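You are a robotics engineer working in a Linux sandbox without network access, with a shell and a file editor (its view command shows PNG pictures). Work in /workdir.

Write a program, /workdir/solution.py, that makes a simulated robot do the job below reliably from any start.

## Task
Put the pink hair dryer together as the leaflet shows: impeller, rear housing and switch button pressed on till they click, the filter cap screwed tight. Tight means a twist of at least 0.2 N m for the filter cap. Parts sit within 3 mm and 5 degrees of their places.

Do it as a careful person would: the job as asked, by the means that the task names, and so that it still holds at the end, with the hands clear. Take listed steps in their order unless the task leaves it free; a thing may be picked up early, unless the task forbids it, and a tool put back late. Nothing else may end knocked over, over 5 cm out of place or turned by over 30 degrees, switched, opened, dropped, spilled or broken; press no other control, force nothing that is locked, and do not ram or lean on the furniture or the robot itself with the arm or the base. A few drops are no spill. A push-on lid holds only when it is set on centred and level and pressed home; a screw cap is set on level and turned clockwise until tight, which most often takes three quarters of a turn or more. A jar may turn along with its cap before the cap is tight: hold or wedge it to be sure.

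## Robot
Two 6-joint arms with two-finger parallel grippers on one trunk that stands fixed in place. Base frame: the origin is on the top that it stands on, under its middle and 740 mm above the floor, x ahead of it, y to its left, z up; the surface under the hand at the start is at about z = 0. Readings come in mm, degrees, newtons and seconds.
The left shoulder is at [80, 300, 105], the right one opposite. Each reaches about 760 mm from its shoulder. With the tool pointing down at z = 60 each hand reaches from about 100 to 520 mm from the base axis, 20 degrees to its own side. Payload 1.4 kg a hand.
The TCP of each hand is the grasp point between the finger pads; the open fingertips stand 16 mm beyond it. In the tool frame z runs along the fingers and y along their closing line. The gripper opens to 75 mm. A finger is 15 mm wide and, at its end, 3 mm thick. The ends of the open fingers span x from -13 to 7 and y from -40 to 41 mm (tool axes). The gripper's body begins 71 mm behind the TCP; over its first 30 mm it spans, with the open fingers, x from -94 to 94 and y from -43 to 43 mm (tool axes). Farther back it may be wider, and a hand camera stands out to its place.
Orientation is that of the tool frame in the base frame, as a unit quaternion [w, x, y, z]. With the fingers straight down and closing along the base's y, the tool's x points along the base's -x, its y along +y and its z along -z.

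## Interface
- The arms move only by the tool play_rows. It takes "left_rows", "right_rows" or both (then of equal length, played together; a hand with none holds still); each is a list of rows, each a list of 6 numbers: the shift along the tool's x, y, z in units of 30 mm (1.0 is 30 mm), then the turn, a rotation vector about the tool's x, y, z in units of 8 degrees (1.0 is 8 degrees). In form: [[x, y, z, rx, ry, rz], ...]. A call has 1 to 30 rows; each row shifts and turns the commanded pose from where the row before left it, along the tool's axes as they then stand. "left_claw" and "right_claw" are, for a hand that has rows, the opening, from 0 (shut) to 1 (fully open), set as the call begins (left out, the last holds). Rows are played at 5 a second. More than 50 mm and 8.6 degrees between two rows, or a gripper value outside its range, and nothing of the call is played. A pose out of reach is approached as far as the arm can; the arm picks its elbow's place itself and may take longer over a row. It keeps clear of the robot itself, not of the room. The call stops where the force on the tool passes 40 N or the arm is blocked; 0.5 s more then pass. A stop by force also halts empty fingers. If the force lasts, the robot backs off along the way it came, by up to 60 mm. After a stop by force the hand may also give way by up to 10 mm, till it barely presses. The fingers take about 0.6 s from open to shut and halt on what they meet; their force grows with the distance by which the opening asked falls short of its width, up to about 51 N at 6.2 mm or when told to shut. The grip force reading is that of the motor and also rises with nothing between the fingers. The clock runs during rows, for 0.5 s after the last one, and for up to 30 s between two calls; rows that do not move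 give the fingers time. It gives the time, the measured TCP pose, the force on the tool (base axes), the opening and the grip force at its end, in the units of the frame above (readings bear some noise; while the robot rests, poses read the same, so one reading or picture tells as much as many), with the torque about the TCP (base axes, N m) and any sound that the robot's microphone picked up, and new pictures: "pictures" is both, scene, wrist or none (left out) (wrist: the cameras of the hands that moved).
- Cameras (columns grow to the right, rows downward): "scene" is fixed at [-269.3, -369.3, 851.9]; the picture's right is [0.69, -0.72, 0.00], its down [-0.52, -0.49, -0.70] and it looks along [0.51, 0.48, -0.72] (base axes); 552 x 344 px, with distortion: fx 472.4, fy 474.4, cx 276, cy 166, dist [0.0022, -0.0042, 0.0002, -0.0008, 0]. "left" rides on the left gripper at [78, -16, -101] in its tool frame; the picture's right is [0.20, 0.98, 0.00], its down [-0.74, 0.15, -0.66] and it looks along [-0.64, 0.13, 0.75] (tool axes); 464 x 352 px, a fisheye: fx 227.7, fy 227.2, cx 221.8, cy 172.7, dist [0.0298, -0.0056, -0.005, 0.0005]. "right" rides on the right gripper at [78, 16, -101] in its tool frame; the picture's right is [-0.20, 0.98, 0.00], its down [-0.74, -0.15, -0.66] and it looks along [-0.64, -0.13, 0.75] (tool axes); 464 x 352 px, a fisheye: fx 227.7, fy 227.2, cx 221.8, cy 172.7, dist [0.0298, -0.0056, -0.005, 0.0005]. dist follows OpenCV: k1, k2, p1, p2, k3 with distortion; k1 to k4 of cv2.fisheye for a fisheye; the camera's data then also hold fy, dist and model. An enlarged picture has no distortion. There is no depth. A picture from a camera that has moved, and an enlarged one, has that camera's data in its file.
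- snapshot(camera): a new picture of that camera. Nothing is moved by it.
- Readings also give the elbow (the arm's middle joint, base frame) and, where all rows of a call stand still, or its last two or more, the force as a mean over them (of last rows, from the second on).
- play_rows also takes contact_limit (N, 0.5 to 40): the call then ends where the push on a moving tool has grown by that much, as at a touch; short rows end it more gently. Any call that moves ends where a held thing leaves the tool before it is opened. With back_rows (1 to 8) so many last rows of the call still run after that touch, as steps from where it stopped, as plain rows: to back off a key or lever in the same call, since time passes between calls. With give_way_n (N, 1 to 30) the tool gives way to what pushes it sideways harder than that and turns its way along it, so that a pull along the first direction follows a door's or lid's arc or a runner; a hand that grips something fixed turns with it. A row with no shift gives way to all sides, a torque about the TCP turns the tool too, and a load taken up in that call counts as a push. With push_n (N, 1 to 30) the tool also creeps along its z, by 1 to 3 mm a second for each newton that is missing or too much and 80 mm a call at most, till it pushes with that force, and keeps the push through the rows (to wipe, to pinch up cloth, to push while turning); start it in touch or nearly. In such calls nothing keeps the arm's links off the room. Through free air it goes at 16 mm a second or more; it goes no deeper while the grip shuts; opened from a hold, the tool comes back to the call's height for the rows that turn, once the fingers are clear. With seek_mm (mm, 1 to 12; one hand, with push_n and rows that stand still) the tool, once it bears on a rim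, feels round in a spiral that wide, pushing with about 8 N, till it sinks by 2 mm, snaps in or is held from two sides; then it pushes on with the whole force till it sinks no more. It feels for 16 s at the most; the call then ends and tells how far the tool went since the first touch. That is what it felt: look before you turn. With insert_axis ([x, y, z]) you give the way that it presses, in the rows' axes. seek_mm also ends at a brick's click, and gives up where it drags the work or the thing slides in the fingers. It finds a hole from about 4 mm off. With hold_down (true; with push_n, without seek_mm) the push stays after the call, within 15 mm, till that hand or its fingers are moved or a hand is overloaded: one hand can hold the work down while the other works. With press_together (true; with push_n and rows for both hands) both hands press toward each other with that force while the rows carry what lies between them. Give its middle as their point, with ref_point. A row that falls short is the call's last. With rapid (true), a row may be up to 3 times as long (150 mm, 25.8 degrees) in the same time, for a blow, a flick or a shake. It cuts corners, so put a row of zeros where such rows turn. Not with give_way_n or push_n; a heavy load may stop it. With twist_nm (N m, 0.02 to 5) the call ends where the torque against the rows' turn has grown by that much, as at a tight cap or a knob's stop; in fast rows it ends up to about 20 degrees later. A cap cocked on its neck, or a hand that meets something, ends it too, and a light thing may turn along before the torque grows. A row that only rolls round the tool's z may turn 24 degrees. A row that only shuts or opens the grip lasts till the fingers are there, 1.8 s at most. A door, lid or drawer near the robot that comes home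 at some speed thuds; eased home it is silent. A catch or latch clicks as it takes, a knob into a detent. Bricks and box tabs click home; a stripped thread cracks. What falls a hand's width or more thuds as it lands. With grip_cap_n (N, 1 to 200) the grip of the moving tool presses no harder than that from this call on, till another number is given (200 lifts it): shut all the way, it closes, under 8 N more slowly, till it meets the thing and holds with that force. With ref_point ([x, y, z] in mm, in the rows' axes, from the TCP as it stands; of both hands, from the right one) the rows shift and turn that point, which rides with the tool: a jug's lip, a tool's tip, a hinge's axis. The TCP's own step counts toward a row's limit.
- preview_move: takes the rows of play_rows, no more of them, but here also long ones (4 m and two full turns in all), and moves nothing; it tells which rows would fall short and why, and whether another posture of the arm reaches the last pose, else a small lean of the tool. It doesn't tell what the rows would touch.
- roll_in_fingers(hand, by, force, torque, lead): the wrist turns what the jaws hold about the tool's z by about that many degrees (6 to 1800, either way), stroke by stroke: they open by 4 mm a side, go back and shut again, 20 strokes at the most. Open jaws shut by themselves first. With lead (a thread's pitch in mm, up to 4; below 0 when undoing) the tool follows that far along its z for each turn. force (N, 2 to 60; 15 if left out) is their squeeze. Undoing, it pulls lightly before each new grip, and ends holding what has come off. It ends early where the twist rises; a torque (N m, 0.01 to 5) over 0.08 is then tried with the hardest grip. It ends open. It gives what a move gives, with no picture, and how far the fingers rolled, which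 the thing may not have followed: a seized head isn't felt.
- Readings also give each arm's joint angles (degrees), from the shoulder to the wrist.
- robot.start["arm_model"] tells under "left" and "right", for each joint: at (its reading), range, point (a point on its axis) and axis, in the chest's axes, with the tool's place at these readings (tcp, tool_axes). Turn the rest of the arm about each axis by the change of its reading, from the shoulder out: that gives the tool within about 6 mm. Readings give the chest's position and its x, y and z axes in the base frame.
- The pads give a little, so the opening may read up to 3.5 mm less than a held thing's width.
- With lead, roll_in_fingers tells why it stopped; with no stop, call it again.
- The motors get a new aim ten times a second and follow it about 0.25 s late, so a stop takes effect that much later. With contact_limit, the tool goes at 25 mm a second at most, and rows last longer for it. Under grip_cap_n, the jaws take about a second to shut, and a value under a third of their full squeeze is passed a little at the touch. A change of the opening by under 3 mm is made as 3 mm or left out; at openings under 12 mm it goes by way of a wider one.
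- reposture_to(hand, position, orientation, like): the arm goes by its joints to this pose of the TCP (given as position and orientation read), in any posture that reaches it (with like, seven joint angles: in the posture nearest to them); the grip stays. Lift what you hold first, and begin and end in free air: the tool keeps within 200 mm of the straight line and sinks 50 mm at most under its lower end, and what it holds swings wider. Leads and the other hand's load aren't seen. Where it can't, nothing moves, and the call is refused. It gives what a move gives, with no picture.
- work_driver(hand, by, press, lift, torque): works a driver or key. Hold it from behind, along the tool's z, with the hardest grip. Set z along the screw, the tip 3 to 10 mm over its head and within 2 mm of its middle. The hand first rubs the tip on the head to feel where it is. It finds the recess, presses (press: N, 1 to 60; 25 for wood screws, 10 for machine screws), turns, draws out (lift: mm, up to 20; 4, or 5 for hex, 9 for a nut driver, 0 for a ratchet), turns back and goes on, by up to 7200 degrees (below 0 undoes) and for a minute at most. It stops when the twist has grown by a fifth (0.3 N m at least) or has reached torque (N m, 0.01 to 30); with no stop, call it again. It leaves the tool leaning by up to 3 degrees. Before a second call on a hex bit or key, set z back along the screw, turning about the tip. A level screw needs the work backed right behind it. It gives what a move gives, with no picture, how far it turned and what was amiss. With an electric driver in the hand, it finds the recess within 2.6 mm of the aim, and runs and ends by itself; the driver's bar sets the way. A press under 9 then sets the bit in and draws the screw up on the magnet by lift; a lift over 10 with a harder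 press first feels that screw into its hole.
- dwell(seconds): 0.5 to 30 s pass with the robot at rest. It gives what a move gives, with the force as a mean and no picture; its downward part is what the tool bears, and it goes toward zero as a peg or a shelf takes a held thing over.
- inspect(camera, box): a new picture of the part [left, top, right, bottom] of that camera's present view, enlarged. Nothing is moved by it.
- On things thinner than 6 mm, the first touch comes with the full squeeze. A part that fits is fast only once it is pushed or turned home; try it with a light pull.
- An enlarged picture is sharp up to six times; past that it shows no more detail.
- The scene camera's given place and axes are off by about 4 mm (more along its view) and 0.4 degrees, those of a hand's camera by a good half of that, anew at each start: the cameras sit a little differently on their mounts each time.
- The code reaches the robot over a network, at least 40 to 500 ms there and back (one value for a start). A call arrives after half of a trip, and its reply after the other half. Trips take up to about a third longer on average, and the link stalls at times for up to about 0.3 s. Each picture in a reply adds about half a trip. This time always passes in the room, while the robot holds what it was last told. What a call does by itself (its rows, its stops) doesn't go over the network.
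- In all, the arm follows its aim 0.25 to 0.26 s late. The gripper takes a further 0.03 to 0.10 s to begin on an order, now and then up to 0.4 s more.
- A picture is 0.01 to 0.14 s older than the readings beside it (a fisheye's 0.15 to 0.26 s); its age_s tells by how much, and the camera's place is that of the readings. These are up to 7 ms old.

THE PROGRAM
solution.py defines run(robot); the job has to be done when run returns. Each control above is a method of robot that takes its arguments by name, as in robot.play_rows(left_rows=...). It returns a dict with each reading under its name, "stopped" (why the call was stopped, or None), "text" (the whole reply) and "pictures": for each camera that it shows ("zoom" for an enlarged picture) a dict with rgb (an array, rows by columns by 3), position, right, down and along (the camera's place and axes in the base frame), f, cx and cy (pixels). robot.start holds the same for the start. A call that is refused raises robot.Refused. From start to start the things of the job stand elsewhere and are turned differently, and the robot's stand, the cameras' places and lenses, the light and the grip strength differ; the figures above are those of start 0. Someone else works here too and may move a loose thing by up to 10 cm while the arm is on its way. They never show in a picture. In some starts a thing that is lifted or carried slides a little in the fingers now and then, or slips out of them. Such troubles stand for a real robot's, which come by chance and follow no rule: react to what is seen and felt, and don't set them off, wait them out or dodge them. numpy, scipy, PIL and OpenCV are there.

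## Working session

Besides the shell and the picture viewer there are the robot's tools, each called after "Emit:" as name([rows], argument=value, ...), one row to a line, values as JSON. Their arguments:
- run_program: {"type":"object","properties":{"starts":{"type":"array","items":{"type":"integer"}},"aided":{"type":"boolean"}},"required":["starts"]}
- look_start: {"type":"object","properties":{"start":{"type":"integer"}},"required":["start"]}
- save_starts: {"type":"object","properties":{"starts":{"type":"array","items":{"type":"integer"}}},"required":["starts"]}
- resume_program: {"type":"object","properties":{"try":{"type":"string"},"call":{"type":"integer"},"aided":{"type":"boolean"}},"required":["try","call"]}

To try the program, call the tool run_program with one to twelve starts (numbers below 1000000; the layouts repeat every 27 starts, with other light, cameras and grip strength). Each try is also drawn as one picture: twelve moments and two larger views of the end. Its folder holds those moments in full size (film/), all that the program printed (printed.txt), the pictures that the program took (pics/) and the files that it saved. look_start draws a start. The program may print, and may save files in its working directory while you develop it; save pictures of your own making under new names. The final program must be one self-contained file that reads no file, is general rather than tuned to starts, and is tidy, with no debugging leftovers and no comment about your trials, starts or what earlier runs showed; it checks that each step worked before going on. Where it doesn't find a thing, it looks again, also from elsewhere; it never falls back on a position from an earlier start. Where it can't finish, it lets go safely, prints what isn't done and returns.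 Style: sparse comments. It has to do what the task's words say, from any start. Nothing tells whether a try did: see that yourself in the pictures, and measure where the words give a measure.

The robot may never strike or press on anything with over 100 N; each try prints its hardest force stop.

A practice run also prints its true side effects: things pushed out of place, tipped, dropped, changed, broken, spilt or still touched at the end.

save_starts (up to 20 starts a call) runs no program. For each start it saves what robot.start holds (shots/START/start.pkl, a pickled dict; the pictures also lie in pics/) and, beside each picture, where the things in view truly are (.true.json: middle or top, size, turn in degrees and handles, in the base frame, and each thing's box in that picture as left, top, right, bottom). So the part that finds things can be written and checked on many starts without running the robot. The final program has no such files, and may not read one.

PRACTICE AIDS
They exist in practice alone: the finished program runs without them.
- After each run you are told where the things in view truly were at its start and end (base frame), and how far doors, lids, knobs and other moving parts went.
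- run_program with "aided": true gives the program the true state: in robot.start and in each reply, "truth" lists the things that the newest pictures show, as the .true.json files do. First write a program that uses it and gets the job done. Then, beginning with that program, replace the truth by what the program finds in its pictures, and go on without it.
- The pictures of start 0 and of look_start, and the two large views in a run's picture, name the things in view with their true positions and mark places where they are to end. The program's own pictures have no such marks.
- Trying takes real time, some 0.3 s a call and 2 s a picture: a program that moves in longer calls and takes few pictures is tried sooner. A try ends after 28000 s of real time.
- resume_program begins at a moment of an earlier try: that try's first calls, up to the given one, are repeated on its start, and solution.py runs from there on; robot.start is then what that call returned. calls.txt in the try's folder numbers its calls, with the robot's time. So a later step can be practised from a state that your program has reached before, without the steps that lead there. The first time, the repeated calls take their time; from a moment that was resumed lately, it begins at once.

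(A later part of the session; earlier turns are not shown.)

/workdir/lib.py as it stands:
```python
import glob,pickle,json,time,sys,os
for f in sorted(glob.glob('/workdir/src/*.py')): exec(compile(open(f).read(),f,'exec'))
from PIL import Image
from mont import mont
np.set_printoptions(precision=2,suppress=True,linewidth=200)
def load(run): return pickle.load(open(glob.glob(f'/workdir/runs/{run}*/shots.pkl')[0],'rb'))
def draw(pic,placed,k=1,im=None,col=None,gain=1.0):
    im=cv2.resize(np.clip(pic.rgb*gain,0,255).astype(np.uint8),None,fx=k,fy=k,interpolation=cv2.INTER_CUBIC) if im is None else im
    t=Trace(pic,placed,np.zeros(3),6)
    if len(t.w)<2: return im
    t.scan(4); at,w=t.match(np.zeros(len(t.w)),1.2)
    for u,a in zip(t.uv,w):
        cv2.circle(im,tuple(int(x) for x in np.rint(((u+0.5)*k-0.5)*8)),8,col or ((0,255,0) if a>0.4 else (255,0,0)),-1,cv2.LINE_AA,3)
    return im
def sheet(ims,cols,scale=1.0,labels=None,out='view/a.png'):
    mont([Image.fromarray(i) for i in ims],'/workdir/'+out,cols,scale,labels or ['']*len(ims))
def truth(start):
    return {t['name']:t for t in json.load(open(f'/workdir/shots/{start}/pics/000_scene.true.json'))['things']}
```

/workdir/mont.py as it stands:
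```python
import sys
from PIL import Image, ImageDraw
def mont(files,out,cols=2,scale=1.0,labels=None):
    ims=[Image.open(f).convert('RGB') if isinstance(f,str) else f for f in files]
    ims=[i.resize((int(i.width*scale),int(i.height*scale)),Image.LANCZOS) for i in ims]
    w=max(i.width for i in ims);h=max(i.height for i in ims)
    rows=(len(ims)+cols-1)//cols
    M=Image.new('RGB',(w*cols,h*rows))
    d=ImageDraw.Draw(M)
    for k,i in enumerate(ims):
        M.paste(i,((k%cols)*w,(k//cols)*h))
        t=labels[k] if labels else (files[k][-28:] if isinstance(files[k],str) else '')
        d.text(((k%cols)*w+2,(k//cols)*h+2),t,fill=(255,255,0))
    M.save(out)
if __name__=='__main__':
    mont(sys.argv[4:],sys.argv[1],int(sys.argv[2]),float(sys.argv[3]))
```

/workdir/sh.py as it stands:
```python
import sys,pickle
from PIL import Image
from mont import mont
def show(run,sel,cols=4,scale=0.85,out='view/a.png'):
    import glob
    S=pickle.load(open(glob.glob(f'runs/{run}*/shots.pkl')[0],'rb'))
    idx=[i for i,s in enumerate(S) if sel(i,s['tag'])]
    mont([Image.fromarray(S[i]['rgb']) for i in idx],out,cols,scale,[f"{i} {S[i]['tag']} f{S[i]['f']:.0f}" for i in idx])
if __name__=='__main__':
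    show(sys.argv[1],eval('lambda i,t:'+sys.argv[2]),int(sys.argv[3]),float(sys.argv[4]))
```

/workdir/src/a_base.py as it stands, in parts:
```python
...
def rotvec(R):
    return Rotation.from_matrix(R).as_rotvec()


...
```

```bash
cd /workdir && cat t12.py calib.py; cat exp/e4.py; python mont.py view/a.png 2 1.3 start0/pics/000_scene.png start0/pics/000_right.png start0/pics/000_left.png shots/12/pics/000_scene.png; python - <<'E'
import json
print(json.dumps(json.load(open('/workdir/shots/0/pics/000_scene.true.json')))[:3500])
E
```

```text
from calib import *
import t3
from t3 import O
groups,Ts,P=pickle.load(open('cal.pkl','rb'))
BL=[(9,72,10.5),(22.5,78,9.5),(25,73,8.5),(25,60,5.5),(24.8,48,3),(22,42,2),(16,39.5,1.3),(9,42,1)]
for i,(r,a,z) in enumerate(BL): P.update({f'impeller_r{i}':float(r),f'impeller_a{i}':float(a),f'impeller_z{i}':float(z)})
P.update(impeller_h=20.5,impeller_rt=7.5,heater_w=22.,heater_t=1.,heater_z=43.,heater_h=57.,housing_R=34.5,housing_r1=31.8,housing_z1=52.,housing_z0=12.,housing_r2=27.6,housing_z2=63.5,housing_h=76.,
  body_r0=28.,body_r1=33.3,body_z2=56.,body_zs=73.,body_w=15.,body_zt=61.,body_zl=37.,body_e=149.5,lint_r=21.,lint_z0=0.3,lint_h=15.,lint_rt=20.,stem_z0=61.,stem_z1=68.,stem_rt=2.2,stem_z2=69.,
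  button_H=16.,motor_H=46.,motor_zt=36.,motor_z=34.5,cap_h=20.,liner_h=60.)
def impeller(P):
    p=O(P,'impeller');L=[];Bk=[]
    for k in range(7):
        v=np.array([rot_z(k*360/7+P[f'impeller_a{i}'])@vec(P[f'impeller_r{i}'],0,P[f'impeller_z{i}']) for i in range(8)])
        L+=[(a,b,1) for a,b in zip(v,v[1:])];Bk.append(Hull(v.mean(0)+(v-v.mean(0))*0.88))
    return Shape([[(p.r,0,0,0),(p.r,11,0,1),(p.r,p.h,1,0),(p.rt,22,1,0),(0,22,0,0)]],L,Bk)
def heater(P):
    p=O(P,'heater');L=[]
    for k in range(4):
        R=rot_z(90*k)
        for s in(-1,1): L+=[(R@vec(8,s*p.t,p.z),R@vec(p.w,s*p.t,p.z),1),(R@vec(p.w,s*p.t,0),R@vec(p.w,s*p.t,p.z),1)]
    return Shape([[(p.r,p.z,1,1),(p.r,57,1,0),(0,57,0,0)]],L,[box(-p.w,p.w,-p.t,p.t,0,p.z),box(-p.t,p.t,-p.w,p.w,0,p.z)])
def housing(P):
    p=O(P,'housing');return Shape([[(0,0,0,0),(p.R,0,1,1),(p.R,p.z0,0,1),(p.r1,p.z1,1,1),(p.r2,p.z2,0,0),(p.rn,p.z2,1,1),(p.rn,76,1,0),(p.ri,76,1,0),(p.ri,66,0,0)]])
def body(P):
    p=O(P,'body');L=[((40,s*p.w,z),(143,s*p.w,z),1) for s in(-1,1) for z in(p.zt,p.zl)]
    return Shape([[(p.rb,0,1,1),(p.rb,p.zb,1,0),(p.r0,p.zb,0,0)],[(p.r0,11.5,0,1),(p.r1,38,0,1),(p.R,p.z2,0,1),(p.R,p.zs,1,0),(p.rs,p.zs,1,1),(p.rs,82,1,0),(p.ri,82,1,0),(p.ri,14,0,0)]],L,blocks=[box(30,149.5,-p.w,p.w,p.zl,p.zt)])
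def lint(P):
    p=O(P,'lint');return Shape([[(0,0,0,0),(p.r,p.z0,1,1),(p.r,p.h,1,0),(p.rt,16,0,0),(0,16,0,0)]])
def stem(P):
    p=O(P,'stem');return Shape([[(p.r,p.z0,1,1),(p.r,p.z1,1,0),(p.rt,p.z2,1,0),(0,p.z2,0,0)]])
fn=lambda n:globals().get(n) or getattr(t3,n)
things={n:[fn(n),T] for n,T in Ts.items()}
free=[k for k in P if k.startswith('impeller_') and k not in('impeller_r0','impeller_r7')]+'heater_w heater_t heater_z heater_r housing_R housing_r1 housing_z1 housing_z0 housing_r2 housing_z2 housing_rn housing_ri body_r0 body_r1 body_z2 body_R body_zs body_rs body_ri body_rb body_zb body_w body_zt body_zl lint_r lint_h lint_z0 stem_r stem_z0 stem_z1 stem_rt stem_z2 button_r button_h button_rt liner_r liner_ri cap_r cap_ri motor_R motor_Ri motor_h motor_r motor_z motor_rt motor_rs'.split()
bundle(groups,things,P,free,iters=14,sig=(6,6,5,5,4,4,3,3,2.2,1.6,1.2,1.0))
print(apply(inv(Ts['body']),Ts['stem'][:3,3]))
pickle.dump((groups,Ts,P),open('cal2.pkl','wb'))
ims=[draw(g[0],[(things[n][0](P),things[n][1]) for n in g[0].names],gain=1.1) for i,g in enumerate(groups) if i in(3,5,9,10,15,16,22,23)]
sheet(ims,4,0.9)
from lib import *
def stack_edges(shape,T,pic,spacing):
    eye=apply(inv(T),pic.eye);depth=max(60.0,float((T[:3,3]-pic.eye)@pic.T[:3,2]))
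    return apply(T,shape.edges(eye,spacing*depth/pic.f)[0])
def bundle(groups,things,P,free,iters=8,sig=(3,2.2,1.6,1.2,1.0),camprior=(6,4),fixed=('board','body'),pprior=2.0):
    """groups: lists of pictures sharing a pose; things: name->[fn(P),T]; pics have .names"""
    names=[n for n in things if n not in fixed]; P0=dict(P)
    nv=6*len(groups)+2*len(names)+len(free)
    for it in range(iters):
        sigma=sig[min(it,len(sig)-1)]
        H=np.zeros((nv,nv));b=np.zeros(nv);sc=[]
        sh={n:things[n][0](P) for n in things}
        dsh={}
        for k in free:
            Q=dict(P);Q[k]+=1e-3
            dsh[k]={n:things[n][0](Q) for n in things if k.split('_')[0]==n or n in('board',)}
        for gi,g in enumerate(groups):
            piv=g[0].eye+120*g[0].T[:3,2]
            for pic in g:
                for n in pic.names:
                    T=things[n][1]
                    keep=pic.blockers; pic.blockers=keep+[(sh[m],things[m][1]) for m in things if m!=n]
                    t=Trace(pic,[(sh[n],T)],piv,4); pic.blockers=keep
                    if len(t.w)<4: continue
                    t.scan(3*sigma+2); at,worth=t.match(np.zeros(len(t.w)),sigma)
                    w=t.w*worth/(0.15+worth)*np.sqrt(worth)/(1.5*sigma)**2
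                    J=np.zeros((len(w),nv)); J[:,6*gi:6*gi+6]=t.J
                    if n in names: i=6*len(groups)+2*names.index(n); J[:,i:i+2]=t.g[:,:2]
                    base=stack_edges(sh[n],T,pic,4)
                    for j,k in enumerate(free):
                        if n in dsh[k]:
                            e=stack_edges(dsh[k][n],T,pic,4)
                            if len(e)==len(base): J[:,nv-len(free)+j]=((e-base)[t.index]*t.g).sum(1)/1e-3
                    H+=J.T@(J*w[:,None]); b+=J.T@(w*at); sc.append(t.w@worth/t.w.sum())
            H[6*gi:6*gi+6,6*gi:6*gi+6]+=np.linalg.inv(spread(*camprior))
        for i in range(6*len(groups),nv): H[i,i]+=1/pprior**2
        d=np.linalg.solve(H,b)
        for gi,g in enumerate(groups):
            M=inv(twist(d[6*gi:6*gi+6],g[0].eye+120*g[0].T[:3,2]))
            for pic in g: pic.T=M@pic.T
        for i,n in enumerate(names): things[n][1][:2,3]+=d[6*len(groups)+2*i:][:2]
        for j,k in enumerate(free): P[k]+=d[nv-len(free)+j]
    sd=np.sqrt(np.diag(np.linalg.inv(H)))[nv-len(free):]
    print('score',np.mean(sc)); print(' '.join(f'{k}={P[k]:.2f}({s:.2f})' for k,s in zip(free,sd)))
def ringmap(pics,T,rs,zs,half=None):
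    out=np.zeros((len(zs),len(rs)))
    for pic in pics:
        g=pic.tones(0.9); gx=cv2.Sobel(g,-1,1,0)/8; gy=cv2.Sobel(g,-1,0,1)/8
        a=np.linspace(0,2*np.pi,120,endpoint=False)
        for i,z in enumerate(zs):
            Pp=np.stack([np.outer(rs,np.cos(a)),np.outer(rs,np.sin(a)),np.full((len(rs),len(a)),z)],-1)
            uv=pic.project(apply(T,Pp.reshape(-1,3)))[0].reshape(len(rs),-1,2)
            t=np.roll(uv,-1,1)-np.roll(uv,1,1);t/=np.linalg.norm(t,axis=2,keepdims=True)+1e-9
            X,Y=lookup(gx,uv),lookup(gy,uv)
            n=np.linalg.norm(-t[...,1:]*X+t[...,:1]*Y,axis=2); al=np.linalg.norm(t[...,:1]*X+t[...,1:]*Y,axis=2)
            v=np.maximum(n-2*al,0); out[i]+=(v/(v+0.02)).mean(1)
    return out/len(pics)
def run(robot):
    a=A(robot,'right')
    def st(t): log(t,'p',a.T[:3,3],'c-p',a.cmd[:3,3]-a.T[:3,3],'cmd-q',inverse(-1,a.cmd)-a.q,'F',a.F,a.r['right_wrist_torque'],a.r['stopped'],[k for k in a.r if not k.startswith(('left','right','chest')) and k not in('text','stopped','truth','pictures','time_s')],a.r['time_s'])
    p=vec(350,-250,14+20);az=a.az(p);R=tool_axes(az,20)
    def probe(t):
        # estimate the true command: approach the same pose from two sides
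        T0=pose(R,p+60*UP);q0=inverse(-1,T0);qs=[]
        for s in(1,-1):
            a.go(forward(-1,q0+s*4)[0],step=10,deg=3);a.go(T0,step=5,deg=1.5,hold=2);qs.append(a.q-q0)
        log('PROBE',t,'mean',(qs[0]+qs[1])/2,'half',(qs[0]-qs[1])/2)
    def resync():
        T0=pose(R,p+60*UP);q=Rotation.from_matrix(R).as_quat()
        r=robot.reposture_to(hand='right',position=list(map(float,T0[:3,3])),orientation=[float(q[3]),*map(float,q[:3])]);a.cmd=T0;a.read(r);st('reposture')
    a.go(pose(R,p+60*UP),right_claw=0,hold=3);probe('fresh')
    a.go(pose(R,p+5*UP),step=10,hold=1);st('above');wide(a)
    for k in range(1,9):
        a.go(pose(R,p-10*k*UP+5*UP),step=5,hold=2);st(f'down{10*k}')
        if k%2==0: wide(a)
        if a.r['stopped']: log(a.r['text'][:300]);break
    a.go(pose(R,p+60*UP),step=10);st('up');probe('after plain');resync();probe('after resync')
    a.go(pose(R,p+10*UP),step=10)
    a.go(pose(R,p-30*UP),step=2,contact_limit=4);st('contact');log(a.r['text'][:300]);a.cmd=a.T.copy()
    a.go(pose(R,p+60*UP),step=10);probe('after contact');resync()
    a.go(pose(R,p+0*UP),step=10)
    a.go(a.cmd,hold=12,push_n=20);st('push');log(a.r['text'][:300]);a.cmd=a.T.copy()
    a.go(a.cmd,hold=2);st('after push')
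    a.go(pose(R,p+60*UP),step=10);probe('after push');resync()
    a.go(pose(R,p-5*UP),step=5,hold=1);st('touch');q0=a.q.copy()
    T,P,Ax=forward(-1,q0);tip=apply(T,[3,0,16]);tau=np.array([x@cross(tip-pp,-UP)/1000 for pp,x in zip(P,Ax)]);log('tau/N',tau*1000)
    for F in(5,10,20,30,10,0):
        a.go(forward(-1,q0+np.degrees(tau*F/vec(80,80,80,10,10,10)))[0],step=5,deg=1.5,hold=2);st(f'ff {F}')
        if F in(10,30): wide(a)
        if a.r['stopped']: log(a.r['text'][:300]);break
    a.go(pose(R,p+60*UP),step=10);probe('after ff')
    save()
{"time_s": 0.0, "things": [{"name": "mica liner", "centre": [291.0, 229.0, 44.0], "size": [51.0, 51.0, 60.0], "yaw": -167.0, "tilt": 0, "foot_top_z": [14.0, 74.0], "box": [246, 141, 268, 173]}, {"name": "heater core", "centre": [419.0, 418.0, 22.0], "size": [44.0, 44.0, 57.0], "yaw": 8.0, "tilt": 90, "foot_top_z": [-6.0, 49.0], "box": [233, 98, 254, 116]}, {"name": "dryer motor", "centre": [138.0, 96.0, 37.0], "size": [51.0, 51.0, 46.0], "yaw": 136.0, "tilt": 0, "foot_top_z": [14.0, 60.0], "box": [239, 218, 262, 242]}, {"name": "lint filter", "centre": [262.0, -185.0, 18.0], "size": [42.0, 42.0, 16.0], "yaw": -46.0, "tilt": 36, "foot_top_z": [-6.0, 42.0], "box": [381, 262, 403, 284]}, {"name": "dryer impeller", "centre": [144.0, 180.0, 25.0], "size": [50.0, 49.0, 22.0], "yaw": 166.0, "tilt": 0, "foot_top_z": [14.0, 36.0], "box": [216, 199, 238, 218]}, {"name": "rear housing", "centre": [382.0, 30.0, 52.0], "size": [69.0, 69.0, 76.0], "yaw": 85.0, "tilt": 0, "foot_top_z": [14.0, 90.0], "box": [330, 157, 360, 198]}, {"name": "filter cap", "centre": [389.0, -171.0, 24.0], "size": [60.0, 60.0, 20.0], "yaw": 158.0, "tilt": 0, "foot_top_z": [14.0, 34.0], "box": [405, 217, 435, 244]}, {"name": "switch button", "centre": [128.0, -23.0, 22.0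], "size": [18.0, 18.0, 16.0], "yaw": 6.0, "tilt": 0, "foot_top_z": [14.0, 30.0], "box": [283, 261, 293, 272]}, {"name": "dryer body", "centre": [281.0, 79.0, 55.0], "size": [184.0, 69.0, 82.0], "yaw": -94.0, "tilt": 0, "foot_top_z": [14.0, 96.0], "box": [268, 153, 335, 216]}, {"name": "dryer board", "centre": [297.0, 96.0, 30.0], "size": [550.0, 330.0, 60.0], "yaw": -94.0, "tilt": 0, "foot_top_z": [0.0, 60.0], "box": [185, 108, 435, 321]}, {"name": "dryer leaflet", "centre": [561.0, 79.0, 133.0], "size": [420.0, 193.0, 265.0], "yaw": -94.0, "tilt": 0, "foot_top_z": [0.0, 265.0], "box": [290, 14, 486, 208]}]}
```

View /workdir/view/a.png

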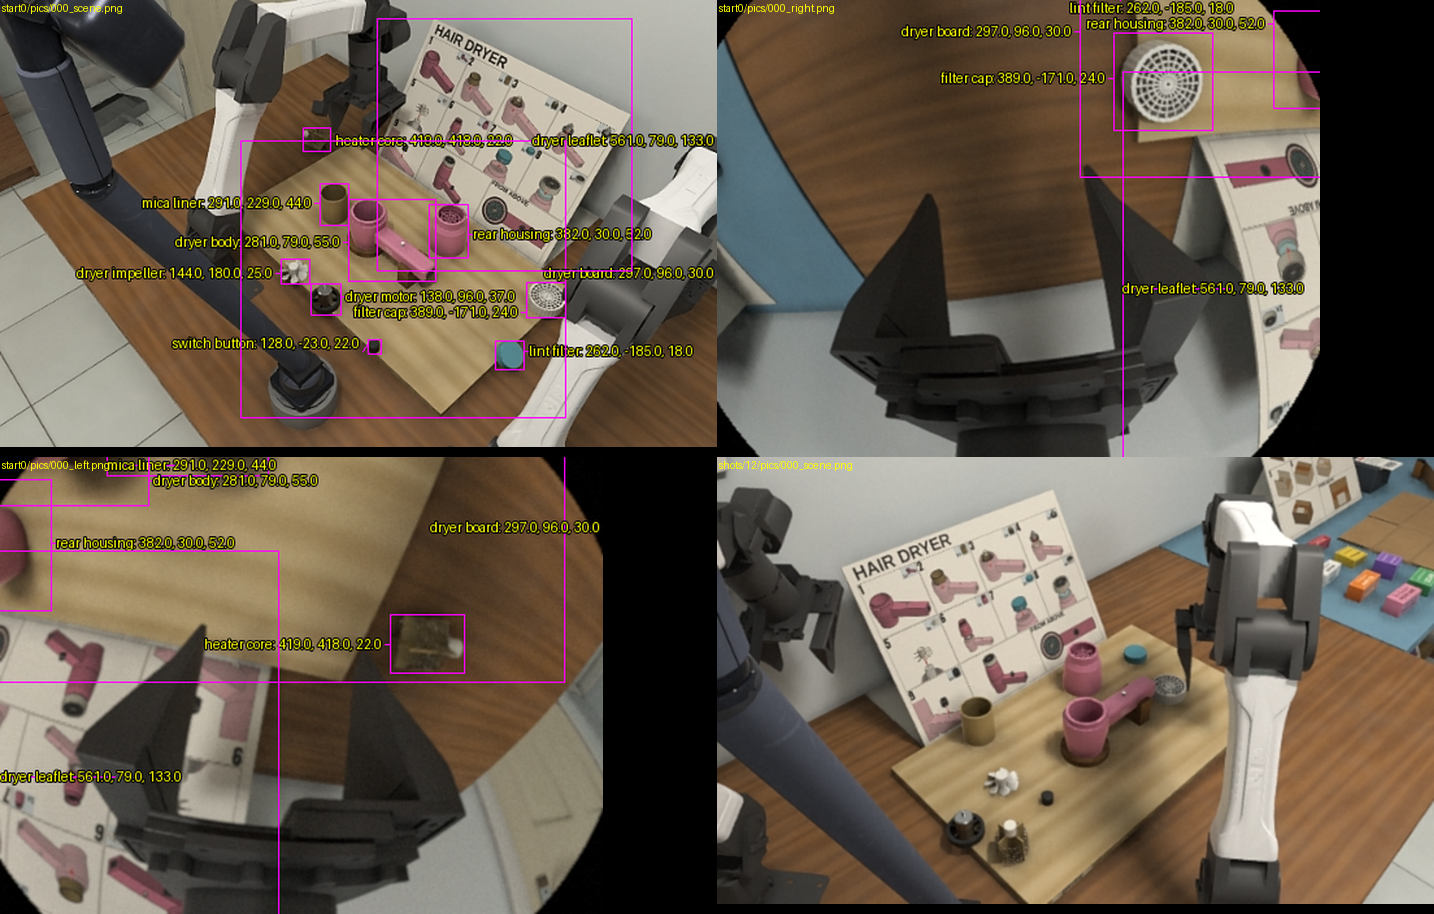

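```bash
cd /workdir && python - <<'E'
import pickle,glob
for r in ('002','003','004'):
    try:
        S=pickle.load(open(glob.glob(f'runs/{r}*/shots.pkl')[0],'rb'))
        print(r,[(i,s['tag']) for i,s in enumerate(S)])
    except Exception as e: print(r,e)
E
ls runs/002_start0 runs/002_start0/pics; cat t3.py | head -40; python -c "
import pickle,sys
sys.path.insert(0,'.')
from lib import *
g,Ts,P=pickle.load(open('cal2.pkl','rb'));print({k:round(v,2) for k,v in P.items()})
for k,T in Ts.items(): print(k,T[:3,3],np.degrees(rotvec(T[:3,:3])))"
```

```text
002 list index out of range
003 list index out of range
004 [(0, 'barrel 0'), (1, 'wide'), (2, 'barrel 1'), (3, 'wide'), (4, 'barrel 2'), (5, 'wide'), (6, 'stem 0'), (7, 'wide'), (8, 'stem 1'), (9, 'stem 2'), (10, 'switch button 0'), (11, 'wide'), (12, 'switch button 1'), (13, 'switch button 2'), (14, 'heater core 0'), (15, 'wide'), (16, 'heater core 1'), (17, 'heater core 2'), (18, 'dryer motor 0'), (19, 'wide'), (20, 'dryer motor 1'), (21, 'dryer motor 2'), (22, 'dryer impeller 0'), (23, 'wide'), (24, 'dryer impeller 1'), (25, 'dryer impeller 2'), (26, 'mica liner 0'), (27, 'wide'), (28, 'mica liner 1'), (29, 'mica liner 2'), (30, 'rear housing 0'), (31, 'wide'), (32, 'rear housing 1'), (33, 'rear housing 2'), (34, 'filter cap 0'), (35, 'wide'), (36, 'filter cap 1'), (37, 'filter cap 2'), (38, 'lint filter 0'), (39, 'wide'), (40, 'lint filter 1'), (41, 'lint filter 2')]
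runs/002_start0:
calls.txt
film
film.png
pics
printed.txt
solution.py

runs/002_start0/pics:
000_left.json
000_left.png
000_right.json
000_right.png
000_scene.json
000_scene.png
001_zoom.json
001_zoom.png
002_zoom.json
002_zoom.png
003_zoom.json
003_zoom.png
004_zoom.json
004_zoom.png
005_zoom.json
005_zoom.png
006_zoom.json
006_zoom.png
007_zoom.json
007_zoom.png
008_zoom.json
008_zoom.png
from calib import *
S=load('004');tr=truth(12)
b=tr['dryer board'];B=pose(rot_z(b['yaw']),[b['centre'][0],b['centre'][1],0])
c=[(-275,-165),(275,-165),(275,165),(-275,165)]
P=dict(board_l=275.,board_w=165.,
 body_ri=26.2,body_ro=29.7,body_rs=30.3,body_zc=81,body_zs=72,body_rt=31,body_R=34.5,body_z1=68,body_z2=50,body_r0=27,body_z0=8,body_rb=38,body_zb=10,
 stem_x=86,stem_r=3,stem_z0=64,stem_z1=72,stem_w=15,stem_zm=58,
 lint_r=21,lint_h=16,button_r=9,button_h=14.5,button_rt=7.3,button_H=16,liner_r=25.5,liner_ri=23.3,liner_h=60,cap_r=29.7,cap_h=20,cap_ri=26.5,
 housing_R=34.5,housing_z1=45,housing_r2=28,housing_z2=58,housing_rn=27,housing_h=76,housing_ri=23,
 motor_R=25.5,motor_Ri=21.5,motor_h=10,motor_r=11.5,motor_z=35,motor_rt=10,motor_zt=36,motor_rs=2,motor_H=46,
 impeller_r=8,impeller_h=22,heater_r=8,heater_z=43,heater_h=57)
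P={k:float(v) for k,v in P.items()}
class O:
    def __init__(s,P,n): s.__dict__.update({k.split('_')[1]:v for k,v in P.items() if k.startswith(n+'_')})
def board(P):
    p=O(P,'board');c=[(-p.l,-p.w),(p.l,-p.w),(p.l,p.w),(-p.l,p.w)]
    return Shape(lines=[((*c[i],14),(*c[i-1],14),1) for i in range(4)],blocks=[box(-p.l,p.l,-p.w,p.w,0,14)])
def body(P):
    p=O(P,'body')
    return Shape([[(p.rb,0,1,1),(p.rb,p.zb,1,0),(p.r0,p.zb,0,0)],[(p.r0,p.z0,0,1),(p.R,p.z2,0,1),(p.R,p.z1,1,1),(p.rt,p.zs,0,0),(p.rs,p.zs,1,1),(p.rs,p.zc,1,0),(p.ro,82,1,0),(p.ri,82,1,0),(p.ri,14,0,0)]],blocks=[box(30,149.5,-14,14,36,63)])
def stem(P):
    p=O(P,'stem');return Shape([[(p.r,p.z0,1,1),(p.r,p.z1,1,0),(0,p.z1,0,0)]])
def cyl(r,h): return Shape([[(0,0,0,0),(r,0,1,1),(r,h,1,0),(0,h,0,0)]])
def lint(P): return cyl(P['lint_r'],P['lint_h'])
def button(P):
    p=O(P,'button');return Shape([[(0,0,0,0),(p.r,0,1,1),(p.r,p.h,1,1),(p.rt,p.H,1,0),(0,p.H,0,0)]])
def liner(P):
    p=O(P,'liner');return Shape([[(p.ri,0,0,0),(p.r,0,1,1),(p.r,p.h,1,0),(p.ri,p.h,1,0),(p.ri,0,0,0)]])
def cap(P):
    p=O(P,'cap');return Shape([[(0,0,0,0),(p.r,0,1,1),(p.r,p.h,1,0),(p.ri,p.h,1,0),(0,p.h,0,0)]])
def housing(P):
    p=O(P,'housing');return Shape([[(0,0,0,0),(p.R,0,1,1),(p.R,p.z1,1,1),(p.r2,p.z2,0,0),(p.rn,p.z2,1,1),(p.rn,p.h,1,0),(p.ri,p.h,1,0),(p.ri,p.h-8,0,0)]])
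def motor(P):
    p=O(P,'motor');return Shape([[(p.Ri,0,0,0),(p.R,0,1,1),(p.R,p.h,1,0),(p.Ri,p.h,1,0),(p.Ri,0,0,0)],[(p.r,0,0,1),(p.r,p.z,1,0),(p.rt,p.zt,1,0),(p.rs,p.zt,0,1),(p.rs,p.H,1,0),(0,p.H,0,0)]])
def impeller(P):
    p=O(P,'impeller');return Shape([[(p.r,12,0,1),(p.r,p.h,1,0),(0,p.h,0,0)]])
def heater(P):
    p=O(P,'heater');return Shape([[(p.r,p.z,1,1),(p.r,p.h,1,0),(0,p.h,0,0)]])
N={'lint filter':'lint','switch button':'button','mica liner':'liner','filter cap':'cap','rear housing':'housing','dryer motor':'motor','dryer impeller':'impeller','heater core':'heater'}
things={'board':[board,B],'body':[body,B@pose(None,[-40,-15,14])],'stem':[stem,B@pose(None,[-40+86,-15,14])]}
{'board_l': 275.0, 'board_w': 165.0, 'body_ri': np.float64(25.84), 'body_ro': np.float64(29.94), 'body_rs': np.float64(30.01), 'body_zc': np.float64(82.08), 'body_zs': np.float64(73.06), 'body_rt': np.float64(31.0), 'body_R': np.float64(34.49), 'body_z1': np.float64(73.01), 'body_z2': np.float64(50.42), 'body_r0': np.float64(27.38), 'body_z0': np.float64(8.04), 'body_rb': np.float64(37.81), 'body_zb': np.float64(11.47), 'stem_x': 86.0, 'stem_r': np.float64(3.0), 'stem_z0': np.float64(59.62), 'stem_z1': np.float64(66.75), 'stem_w': 15.0, 'stem_zm': 58.0, 'lint_r': np.float64(21.01), 'lint_h': np.float64(16.61), 'button_r': np.float64(8.98), 'button_h': np.float64(13.92), 'button_rt': np.float64(7.01), 'button_H': 16.0, 'liner_r': np.float64(25.53), 'liner_ri': np.float64(22.95), 'liner_h': 60.0, 'cap_r': np.float64(29.76), 'cap_h': 20.0, 'cap_ri': np.float64(26.26), 'housing_R': np.float64(34.39), 'housing_z1': np.float64(51.74), 'housing_r2': np.float64(27.72), 'housing_z2': np.float64(61.7), 'housing_rn': np.float64(26.08), 'housing_h': 76.0, 'housing_ri': np.float64(21.91), 'motor_R': np.float64(25.57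), 'motor_Ri': np.float64(21.03), 'motor_h': np.float64(11.34), 'motor_r': np.float64(12.07), 'motor_z': np.float64(34.28), 'motor_rt': np.float64(10.47), 'motor_zt': 36.0, 'motor_rs': np.float64(2.0), 'motor_H': 46.0, 'impeller_r': np.float64(8.99), 'impeller_h': np.float64(21.93), 'heater_r': np.float64(8.03), 'heater_z': np.float64(42.6), 'heater_h': 57.0, 'impeller_r0': 9.0, 'impeller_a0': np.float64(71.7), 'impeller_z0': np.float64(10.5), 'impeller_r1': np.float64(23.29), 'impeller_a1': np.float64(81.88), 'impeller_z1': np.float64(10.61), 'impeller_r2': np.float64(25.49), 'impeller_a2': np.float64(73.41), 'impeller_z2': np.float64(9.33), 'impeller_r3': np.float64(25.74), 'impeller_a3': np.float64(61.59), 'impeller_z3': np.float64(6.54), 'impeller_r4': np.float64(25.28), 'impeller_a4': np.float64(51.36), 'impeller_z4': np.float64(4.02), 'impeller_r5': np.float64(22.35), 'impeller_a5': np.float64(43.69), 'impeller_z5': np.float64(2.72), 'impeller_r6': np.float64(16.51), 'impeller_a6': np.float64(38.28), 'impeller_z6': np.float64(0.61), 'impeller_r7': 9.0, 'impeller_a7': np.float64(41.56), 'impeller_z7': np.float64(2.83), 'impeller_rt': np.float64(8.98), 'heater_w': np.float64(21.89), 'heater_t': np.float64(1.01), 'housing_r1': np.float64(31.62), 'housing_z0': np.float64(16.56), 'body_r1': np.float64(32.22), 'body_w': np.float64(14.98), 'body_zt': np.float64(58.26), 'body_zl': np.float64(36.21), 'body_e': 149.5, 'lint_z0': np.float64(2.62), 'lint_rt': 20.0, 'stem_rt': np.float64(3.05), 'stem_z2': np.float64(66.71)}
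board [ 384. -118.    0.] [  0.   0. -39.]
body [ 343.47 -104.48   14.  ] [  0.   0. -39.]
stem [ 410.27 -157.9    14.  ] [  0.   0. -39.]
lint [ 589.19 -173.38   14.  ] [  0.   0. -29.]
button [235.63 -60.75  14.  ] [  0.   0. -71.]
liner [356.33  66.35  14.  ] [  -0.   -0. -142.]
cap [ 494.35 -233.92   14.  ] [ 0.  0. 63.]
housing [502.06 -84.1   14.  ] [  0.   0. -39.]
motor [168.98  40.8   14.  ] [  0.   0. 142.]
impeller [259.43   9.64  14.  ] [  -0.   -0. -165.]
heater [146.49 -27.92  14.  ] [ 0.  0. 57.]
```

```bash
cd /workdir && python sh.py 004 "i in (0,2,6,8,12,14,16,18,20,22,24,26,30,32,34,38)" 4 0.8; ls pics runs/003_start0/pics | head -60
```

```text
pics:

runs/003_start0/pics:
000_left.json
000_left.png
000_right.json
000_right.png
000_scene.json
000_scene.png
007_left.json
007_left.png
067_zoom.json
067_zoom.png
068_left.json
068_left.png
069_zoom.json
069_zoom.png
071_zoom.json
071_zoom.png
072_scene.json
072_scene.png
```

View /workdir/view/a.png

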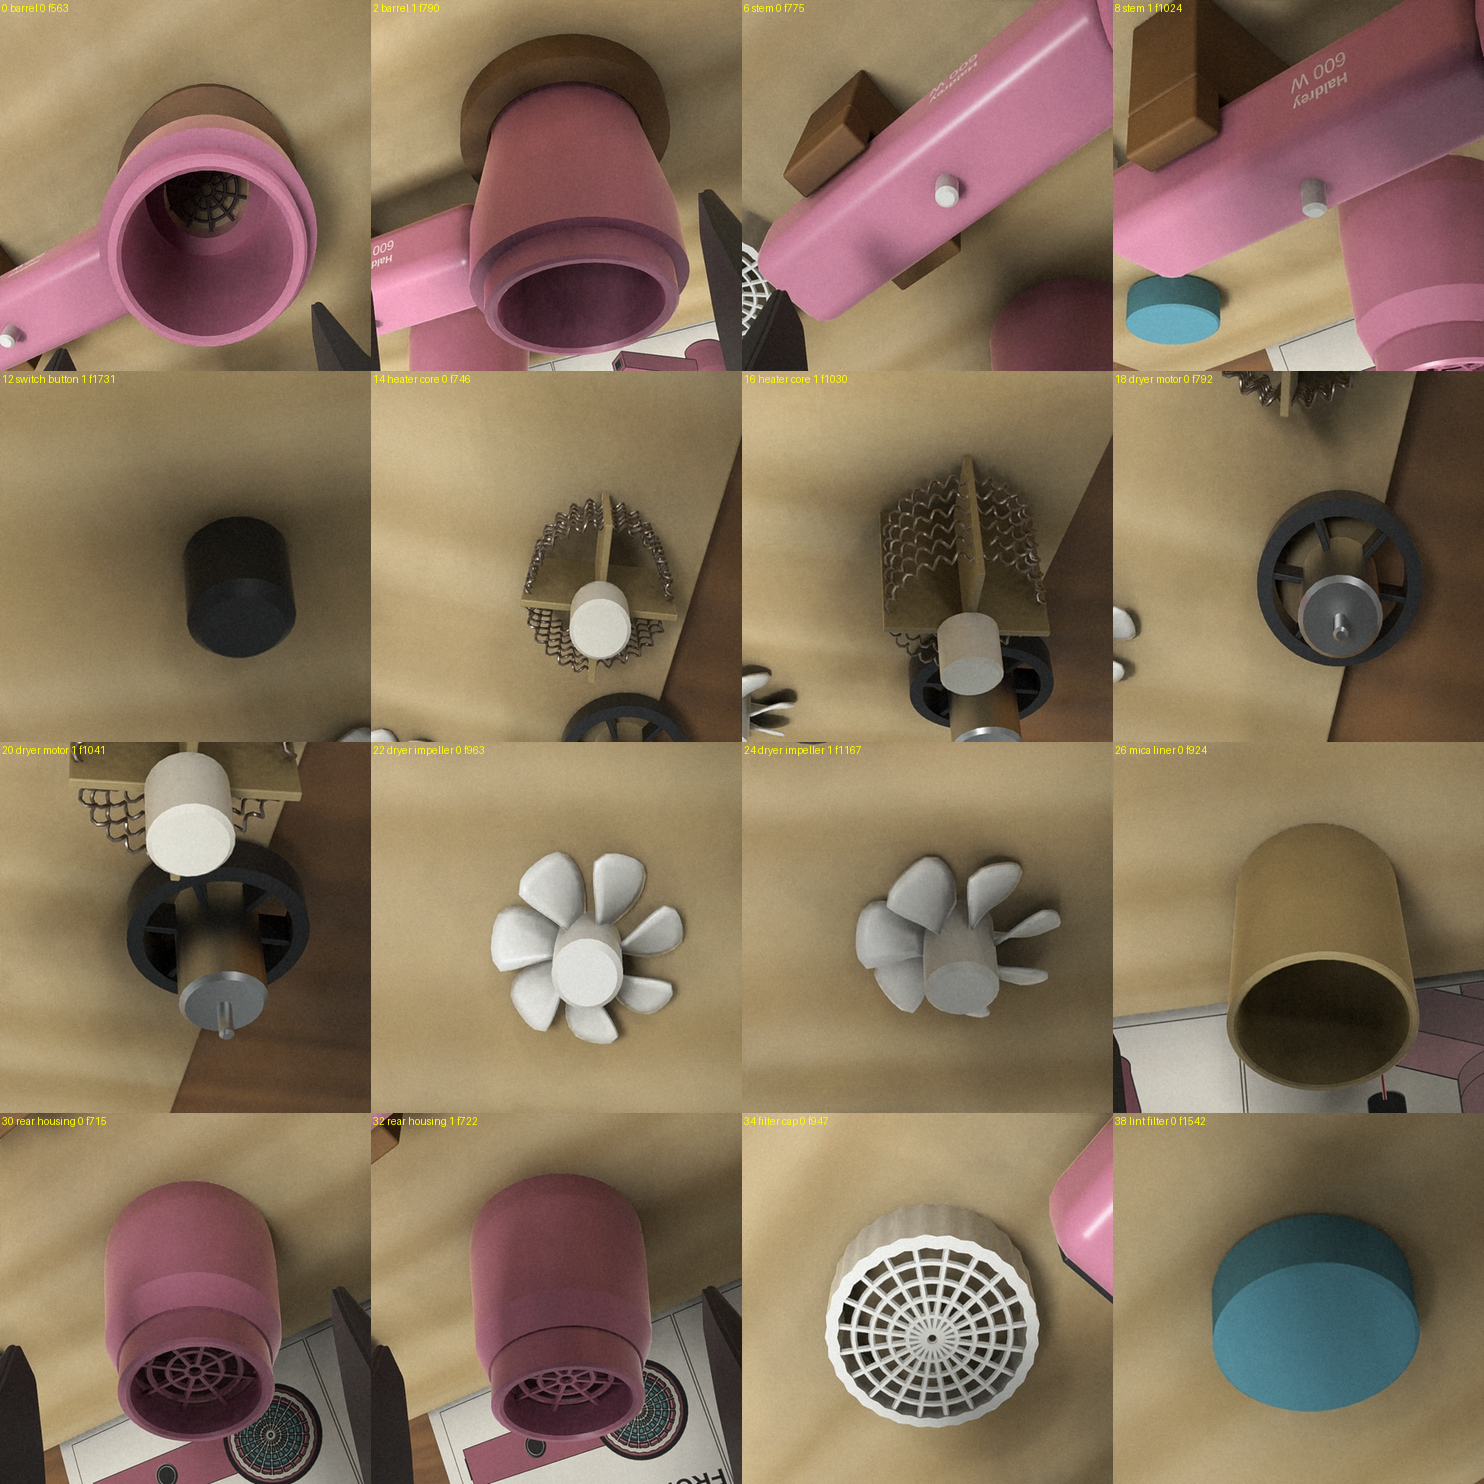

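```bash
cd /workdir && python mont.py view/a.png 3 0.9 runs/002_start0/pics/00[1-6]_zoom.png
```

```text
(no output)
```

View /workdir/view/a.png

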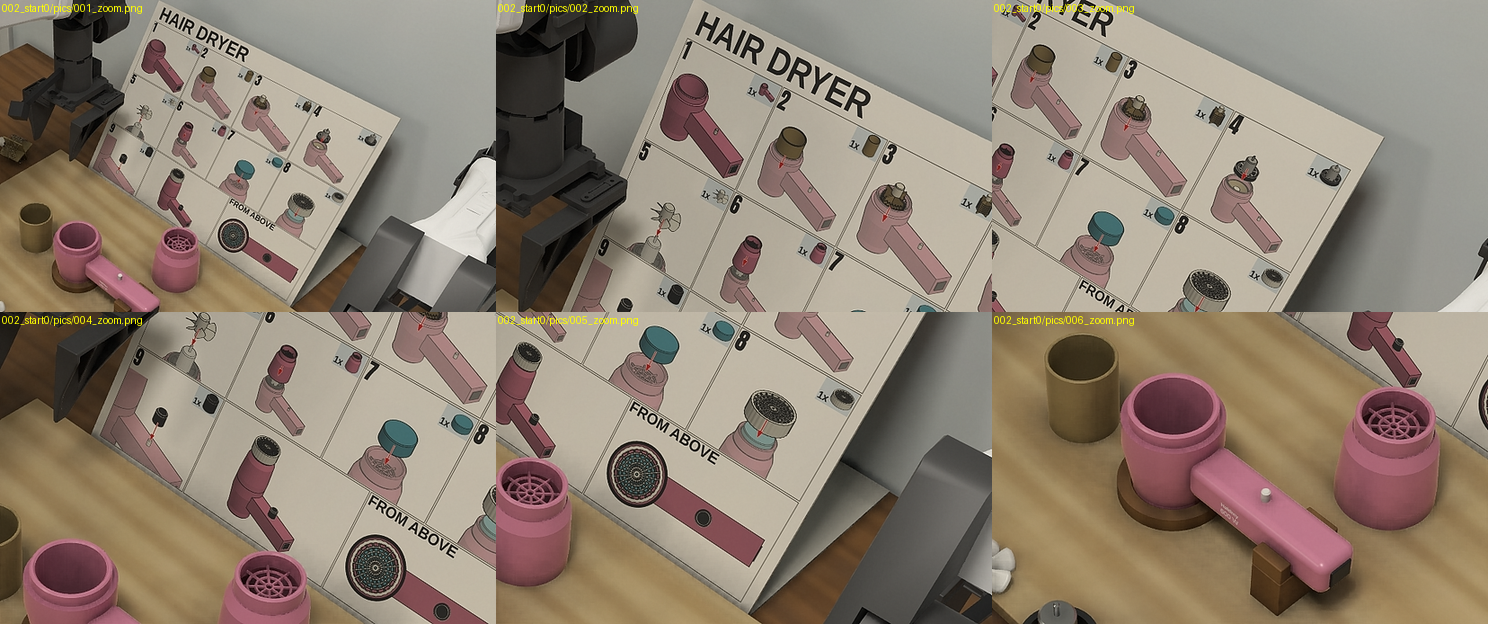

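```bash
cd /workdir && python - <<'E'
from lib import *
np.set_printoptions(precision=5)
S=load('006')
s=S[1];print({k:v for k,v in s['r'].items() if k not in('text','truth')});print(s['r']['text'][:1500]);print({k:v for k,v in s.items() if k not in('rgb','r','T','cmd')})
st=pickle.load(open('shots/0/start.pkl','rb'));print(st.keys());print({k:v for k,v in st['pictures']['left'].items() if k!='rgb'})
E
cat runs/006_start12/log.txt | cut -c1-230 | head -60
```

```text
{'stopped': None, 'time_s': 20.5, 'left_position': [309.0, 293.8, 180.4], 'left_orientation': [0.253, 0.0, 0.967, -0.01], 'left_force': [0.1, 0.0, 0.5], 'left_mean force': [0.02, -0.28, -0.04], 'left_wrist_torque': [-0.02, 0.01, -0.04], 'left_width': 75.0, 'left_finger_force': 0.1, 'left_joint angles': [0.9, -21.2, 0.0, 111.1, 60.7, 89.4, 1.0], 'left_elbow': [-14.9, 301.0, 351.1], 'right_position': [351.8, -249.9, 33.1], 'right_orientation': [0.177, -0.086, 0.98, 0.019], 'right_force': [-1.3, 0.2, 10.0], 'right_mean force': [-0.53, -0.4, 9.24], 'right_wrist_torque': [0.03, 0.08, 0.03], 'right_width': 0.0, 'right_finger_force': 40.2, 'right_joint angles': [9.4, -0.1, 0.0, 126.2, 33.4, 89.3, -0.5], 'right_elbow': [78.9, -296.8, 369.0], "right joints allow a turn about the tool's z of": [120.0, -120.0], 'chest position': [0.1, -0.0, 104.8], 'chest axes': [[1.0, 0.0, 0.0001], [0.0, 1.0, -0.0001], [-0.0001, 0.0001, 1.0]]}
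time_s: 20.5
left_position: [309.0, 293.8, 180.4]
left_orientation: [0.253, 0.0, 0.967, -0.01]
left_force: [0.1, 0.0, 0.5]
left_mean force: [0.02, -0.28, -0.04]
left_wrist_torque: [-0.02, 0.01, -0.04]
left_width: 75.0
left_finger_force: 0.1
left_joint angles: [0.9, -21.2, 0.0, 111.1, 60.7, 89.4, 1.0]
left_elbow: [-14.9, 301.0, 351.1]
right_position: [351.8, -249.9, 33.1]
right_orientation: [0.177, -0.086, 0.98, 0.019]
right_force: [-1.3, 0.2, 10.0]
right_mean force: [-0.53, -0.4, 9.24]
right_wrist_torque: [0.03, 0.08, 0.03]
right_width: 0.0
right_finger_force: 40.2
right_joint angles: [9.4, -0.1, 0.0, 126.2, 33.4, 89.3, -0.5]
right_elbow: [78.9, -296.8, 369.0]
right joints allow a turn about the tool's z of: [120.0, -120.0]
chest position: [0.1, -0.0, 104.8]
chest axes: [[1.0, 0.0, 0.0001], [0.0, 1.0, -0.0001], [-0.0001, 0.0001, 1.0]]
{'position': array([ 241.8, -252.8,   99.9]), 'right': array([0.0147, 0.9967, 0.0798]), 'down': array([ 0.4824, -0.0769,  0.8726]), 'along': array([ 0.8758,  0.0256, -0.4819]), 'f': 132.5, 'cx': 179.7, 'cy': 283.9, 'age_s': 0.202, 'tag': 'wide', 'q': array([  9.4,  -0.1, 126.2,  33.4,  89.3,  -0.5]), 'side': 'right', 'F': array([-1.3,  0.2, 10. ])}
dict_keys(['stopped', 'text', 'time_s', 'left_position', 'left_orientation', 'left_force', 'left_wrist_torque', 'left_width', 'left_finger_force', 'left_joint angles', 'left_elbow', 'right_position', 'right_orientation', 'right_force', 'right_wrist_torque', 'right_width', 'right_finger_force', 'right_joint angles', 'right_elbow', 'chest position', 'chest axes', 'pictures', 'arm_model'])
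{'position': array([319.6, 278.3, 216.3]), 'right': array([-0.2112,  0.9773, -0.0126]), 'down': array([0.744 , 0.1691, 0.6465]), 'along': array([ 0.634 ,  0.127 , -0.7628]), 'f': 227.7, 'cx': 221.8, 'cy': 172.7, 'fy': 227.2, 'dist': array([ 0.0298, -0.0056, -0.005 ,  0.0005]), 'model': 'fisheye', 'age_s': 0.172}
PROBE fresh mean [-0.03  0.04  0.18 -0.08  0.   -0.1 ] half [0.35 0.85 1.   0.8  0.7  0.6 ]
above p [ 351.7 -249.9   46.9] c-p [-1.7 -0.1 -7.9] cmd-q [ 0.38  0.65  1.2  -1.45  0.7   0.5 ] F [0.7 0.3 2. ] [0.05, 0.04, 0.01] None [] 16.3
down10 p [ 352.1 -250.1   36.6] c-p [-2.1  0.1 -7.6] cmd-q [ 0.38  0.72  1.08 -1.2   0.7   0.5 ] F [0.4 0.3 1.5] [0.03, 0.07, -0.01] None [] 18.7
down20 p [ 351.8 -249.9   33.1] c-p [ -1.8  -0.1 -14.1] cmd-q [ 0.38  1.4   1.88 -2.78  0.7   0.5 ] F [-1.3  0.2 10. ] [0.03, 0.08, 0.03] None [] 20.5
down30 p [ 351.4 -249.8   32.2] c-p [ -1.4  -0.2 -23.2] cmd-q [ 0.28  2.79  2.7  -4.59  0.7   0.4 ] F [-2.9 -0.9 18.9] [-0.03, 0.18, 0.04] None [] 22.9
down40 p [ 351.4 -249.8   31. ] c-p [ -1.4  -0.2 -32. ] cmd-q [ 0.28  4.17  3.55 -6.52  0.7   0.5 ] F [-6.2 -1.3 25.8] [-0.03, 0.21, 0.0] None [] 24.7
down50 p [ 350.4 -250.1   27.6] c-p [ -0.4   0.1 -38.6] cmd-q [ 0.28  5.27  4.21 -8.38  0.7   0.5 ] F [-9.6 -2.5 33.2] [-0.03, 0.25, 0.03] None [] 27.2
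down60 p [ 352.7 -251.5   32.9] c-p [ -2.7   1.5 -53.9] cmd-q [  0.48   7.68   5.69 -11.16   0.2    0.6 ] F [-0.5 -0.9  1.6] [-0.04, 0.06, -0.01] stopped in row 4 (right hand): the force on the tool passed its limit at 47 N (the r
time_s: 28.8
left_position: [309.0, 293.7, 180.4]
left_orientation: [0.253, 0.001, 0.967, -0.01]
left_force: [0.5, -0.3, 0.0]
left_mean force: [0.03, 0.1, 0.35]
left_wrist_torque: [0.03, -0.01, 0.02]
left_width: 75.0
left_finger_force: 0.1
left_joint angles: [0.9, -21.2, 0.0, 111.1, 60.7, 89.4, 1.0]
up p [ 349.3 -253.1  131.3] c-p [  0.7   3.1 -37.3] cmd-q [ 0.58  0.91  7.62 -8.42  0.3   0.7 ] F [ 0.2 -0.4 -1. ] [0.01, -0.1, -0.01] None ['stops so far'] 32.8
PROBE after plain mean [-0.38 -1.86 -8.72  9.72 -0.7  -0.5 ] half [0.4  0.65 0.9  0.9  0.7  0.7 ]
reposture p [ 342.6 -252.1   97.7] c-p [ 7.4  2.1 -3.7] cmd-q [ 0.48  0.71  0.42 -2.22  0.7   0.6 ] F [0.4 0.2 0.7] [0.03, 0.02, 0.03] None ['stops so far'] 45.7
PROBE after resync mean [ 0.02  0.09  0.23  0.12  0.1  -0.  ] half [0.4  1.   0.85 1.1  0.7  0.6 ]
contact p [ 351.1 -250.4   33.7] c-p [ -1.1   0.4 -29.7] cmd-q [ 0.38  3.37  3.88 -6.65  0.7   0.5 ] F [ 0.2 -0.3  3.3] [-0.01, 0.04, -0.04] stopped in row 12 (right hand): the force on the tool changed by as much as was asked; th
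time_s: 62.7
left_position: [309.0, 293.7, 180.4]
left_orientation: [0.253, 0.001, 0.967, -0.01]
left_force: [0.2, 0.7, 0.1]
left_wrist_torque: [0.0, 0.0, 0.02]
left_width: 75.0
left_finger_force: 0.1
left_joint angles: [0.9, -21.2, 0.0, 111.1, 60.7, 89.4, 1.0]
left_elbow: [-14.9, 301.0, 351.1]
righ
PROBE after contact mean [ 0.42  0.64 -0.27  0.57  0.55  0.7 ] half [0.6  0.95 1.05 0.75 0.75 0.8 ]
reposture p [ 355.3 -249.9  100.6] c-p [-5.3 -0.1 -6.6] cmd-q [0.28 0.31 1.02 0.18 0.2  0.1 ] F [0.7 0.2 1.2] [-0.03, 0.02, 0.04] None ['stops so far'] 78.0
push p [ 353.8 -250.    31.6] c-p [-3.8  0.   2.4] cmd-q [ 0.28 -0.82  0.1   1.02  0.2   0.1 ] F [-6.8 -1.7 21.2] [-0.03, 0.23, 0.01] None ['stops so far'] 83.7
time_s: 83.7
left_position: [309.0, 293.7, 180.4]
left_orientation: [0.253, 0.001, 0.967, -0.01]
left_force: [-0.2, -0.5, -0.5]
left_mean force: [0.05, 0.05, -0.02]
left_wrist_torque: [-0.01, -0.01, 0.0]
left_width: 75.0
left_finger_force: 0.0
left_joint angles: [0.9, -21.2, 0.0, 111.1, 60.7, 89.4, 
after push p [ 353.8 -250.    31.6] c-p [0. 0. 0.] cmd-q [ 0.02 -0.11  0.03  0.01 -0.11 -0.12] F [-6.5 -1.6 20.7] [-0.02, 0.24, 0.01] None ['stops so far'] 85.2
PROBE after push mean [ 0.07  2.99  3.13 -5.43  0.3   0.3 ] half [0.45 1.   1.05 0.85 0.5  0.6 ]
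reposture p [ 349.9 -251.1   82.4] c-p [ 0.1  1.1 11.6] cmd-q [ 0.28 -1.19 -1.38  1.58  0.3   0.3 ] F [-0.6 -1.1 -1.7] [0.0, -0.05, 0.02] None ['stops so far'] 100.4
touch p [ 351.9 -250.6   37.2] c-p [-1.9  0.6 -8.2] cmd-q [ 0.28  0.92  0.98 -1.2   0.3   0.2 ] F [0.3 0.8 2.1] [-0.02, 0.02, -0.02] None ['stops so far'] 104.2
tau/N [  0.   278.97 281.74  46.63   0.74  -0.17]
ff 5 p [ 347.9 -252.2   35. ] c-p [-8.61 -0.4  -8.05] cmd-q [0.2  0.9  0.71 0.74 0.02 0.1 ] F [-1.8  0.5  1.5] [-0.02, -0.02, 0.05] None ['stops so far'] 106.1
ff 10 p [ 344.1 -252.    32.3] c-p [-17.84  -2.85 -14.8 ] cmd-q [ 0.    1.7   1.42  1.77 -0.06  0.09] F [-0.6  0.2  6.6] [0.05, 0.01, 0.0] None ['stops so far'] 108.3
ff 20 p [ 342.6 -252.3   31.1] c-p [-43.33  -7.2  -29.84] cmd-q [0.1  3.6  3.24 4.24 0.08 0.08] F [ 1.5 -0.8 16.1] [0.0, 0.02, 0.0] None ['stops so far'] 111.7
ff 30 p [ 338.4 -252.7   26. ] c-p [-67.04 -11.6  -37.38] cmd-q [-0.    4.89  4.85  6.72  0.13  0.07] F [ 1.4  0.  22.9] [0.0, 0.02, 0.04] None ['stops so far'] 114.5
ff 10 p [ 344.1 -252.    32.2] c-p [-17.84  -2.85 -14.7 ] cmd-q [ 0.    1.7   1.42  1.67 -0.06 -0.01] F [-2.1 -1.5  7.8] [0.02, -0.03, 0.01] None ['stops so far'] 119.1
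ff 0 p [ 345.1 -251.9   33.5] c-p [6.84 1.48 3.77] cmd-q [ 0.1 -0.2 -0.5 -0.9  0.   0.1] F [-1.5 -0.3  2.2] [0.03, 0.03, 0.03] None ['stops so far'] 122.5
PROBE after ff mean [0.12 0.19 0.03 0.17 0.05 0.2 ] half [0.4  0.8  0.95 0.95 0.65 0.7 ]
```

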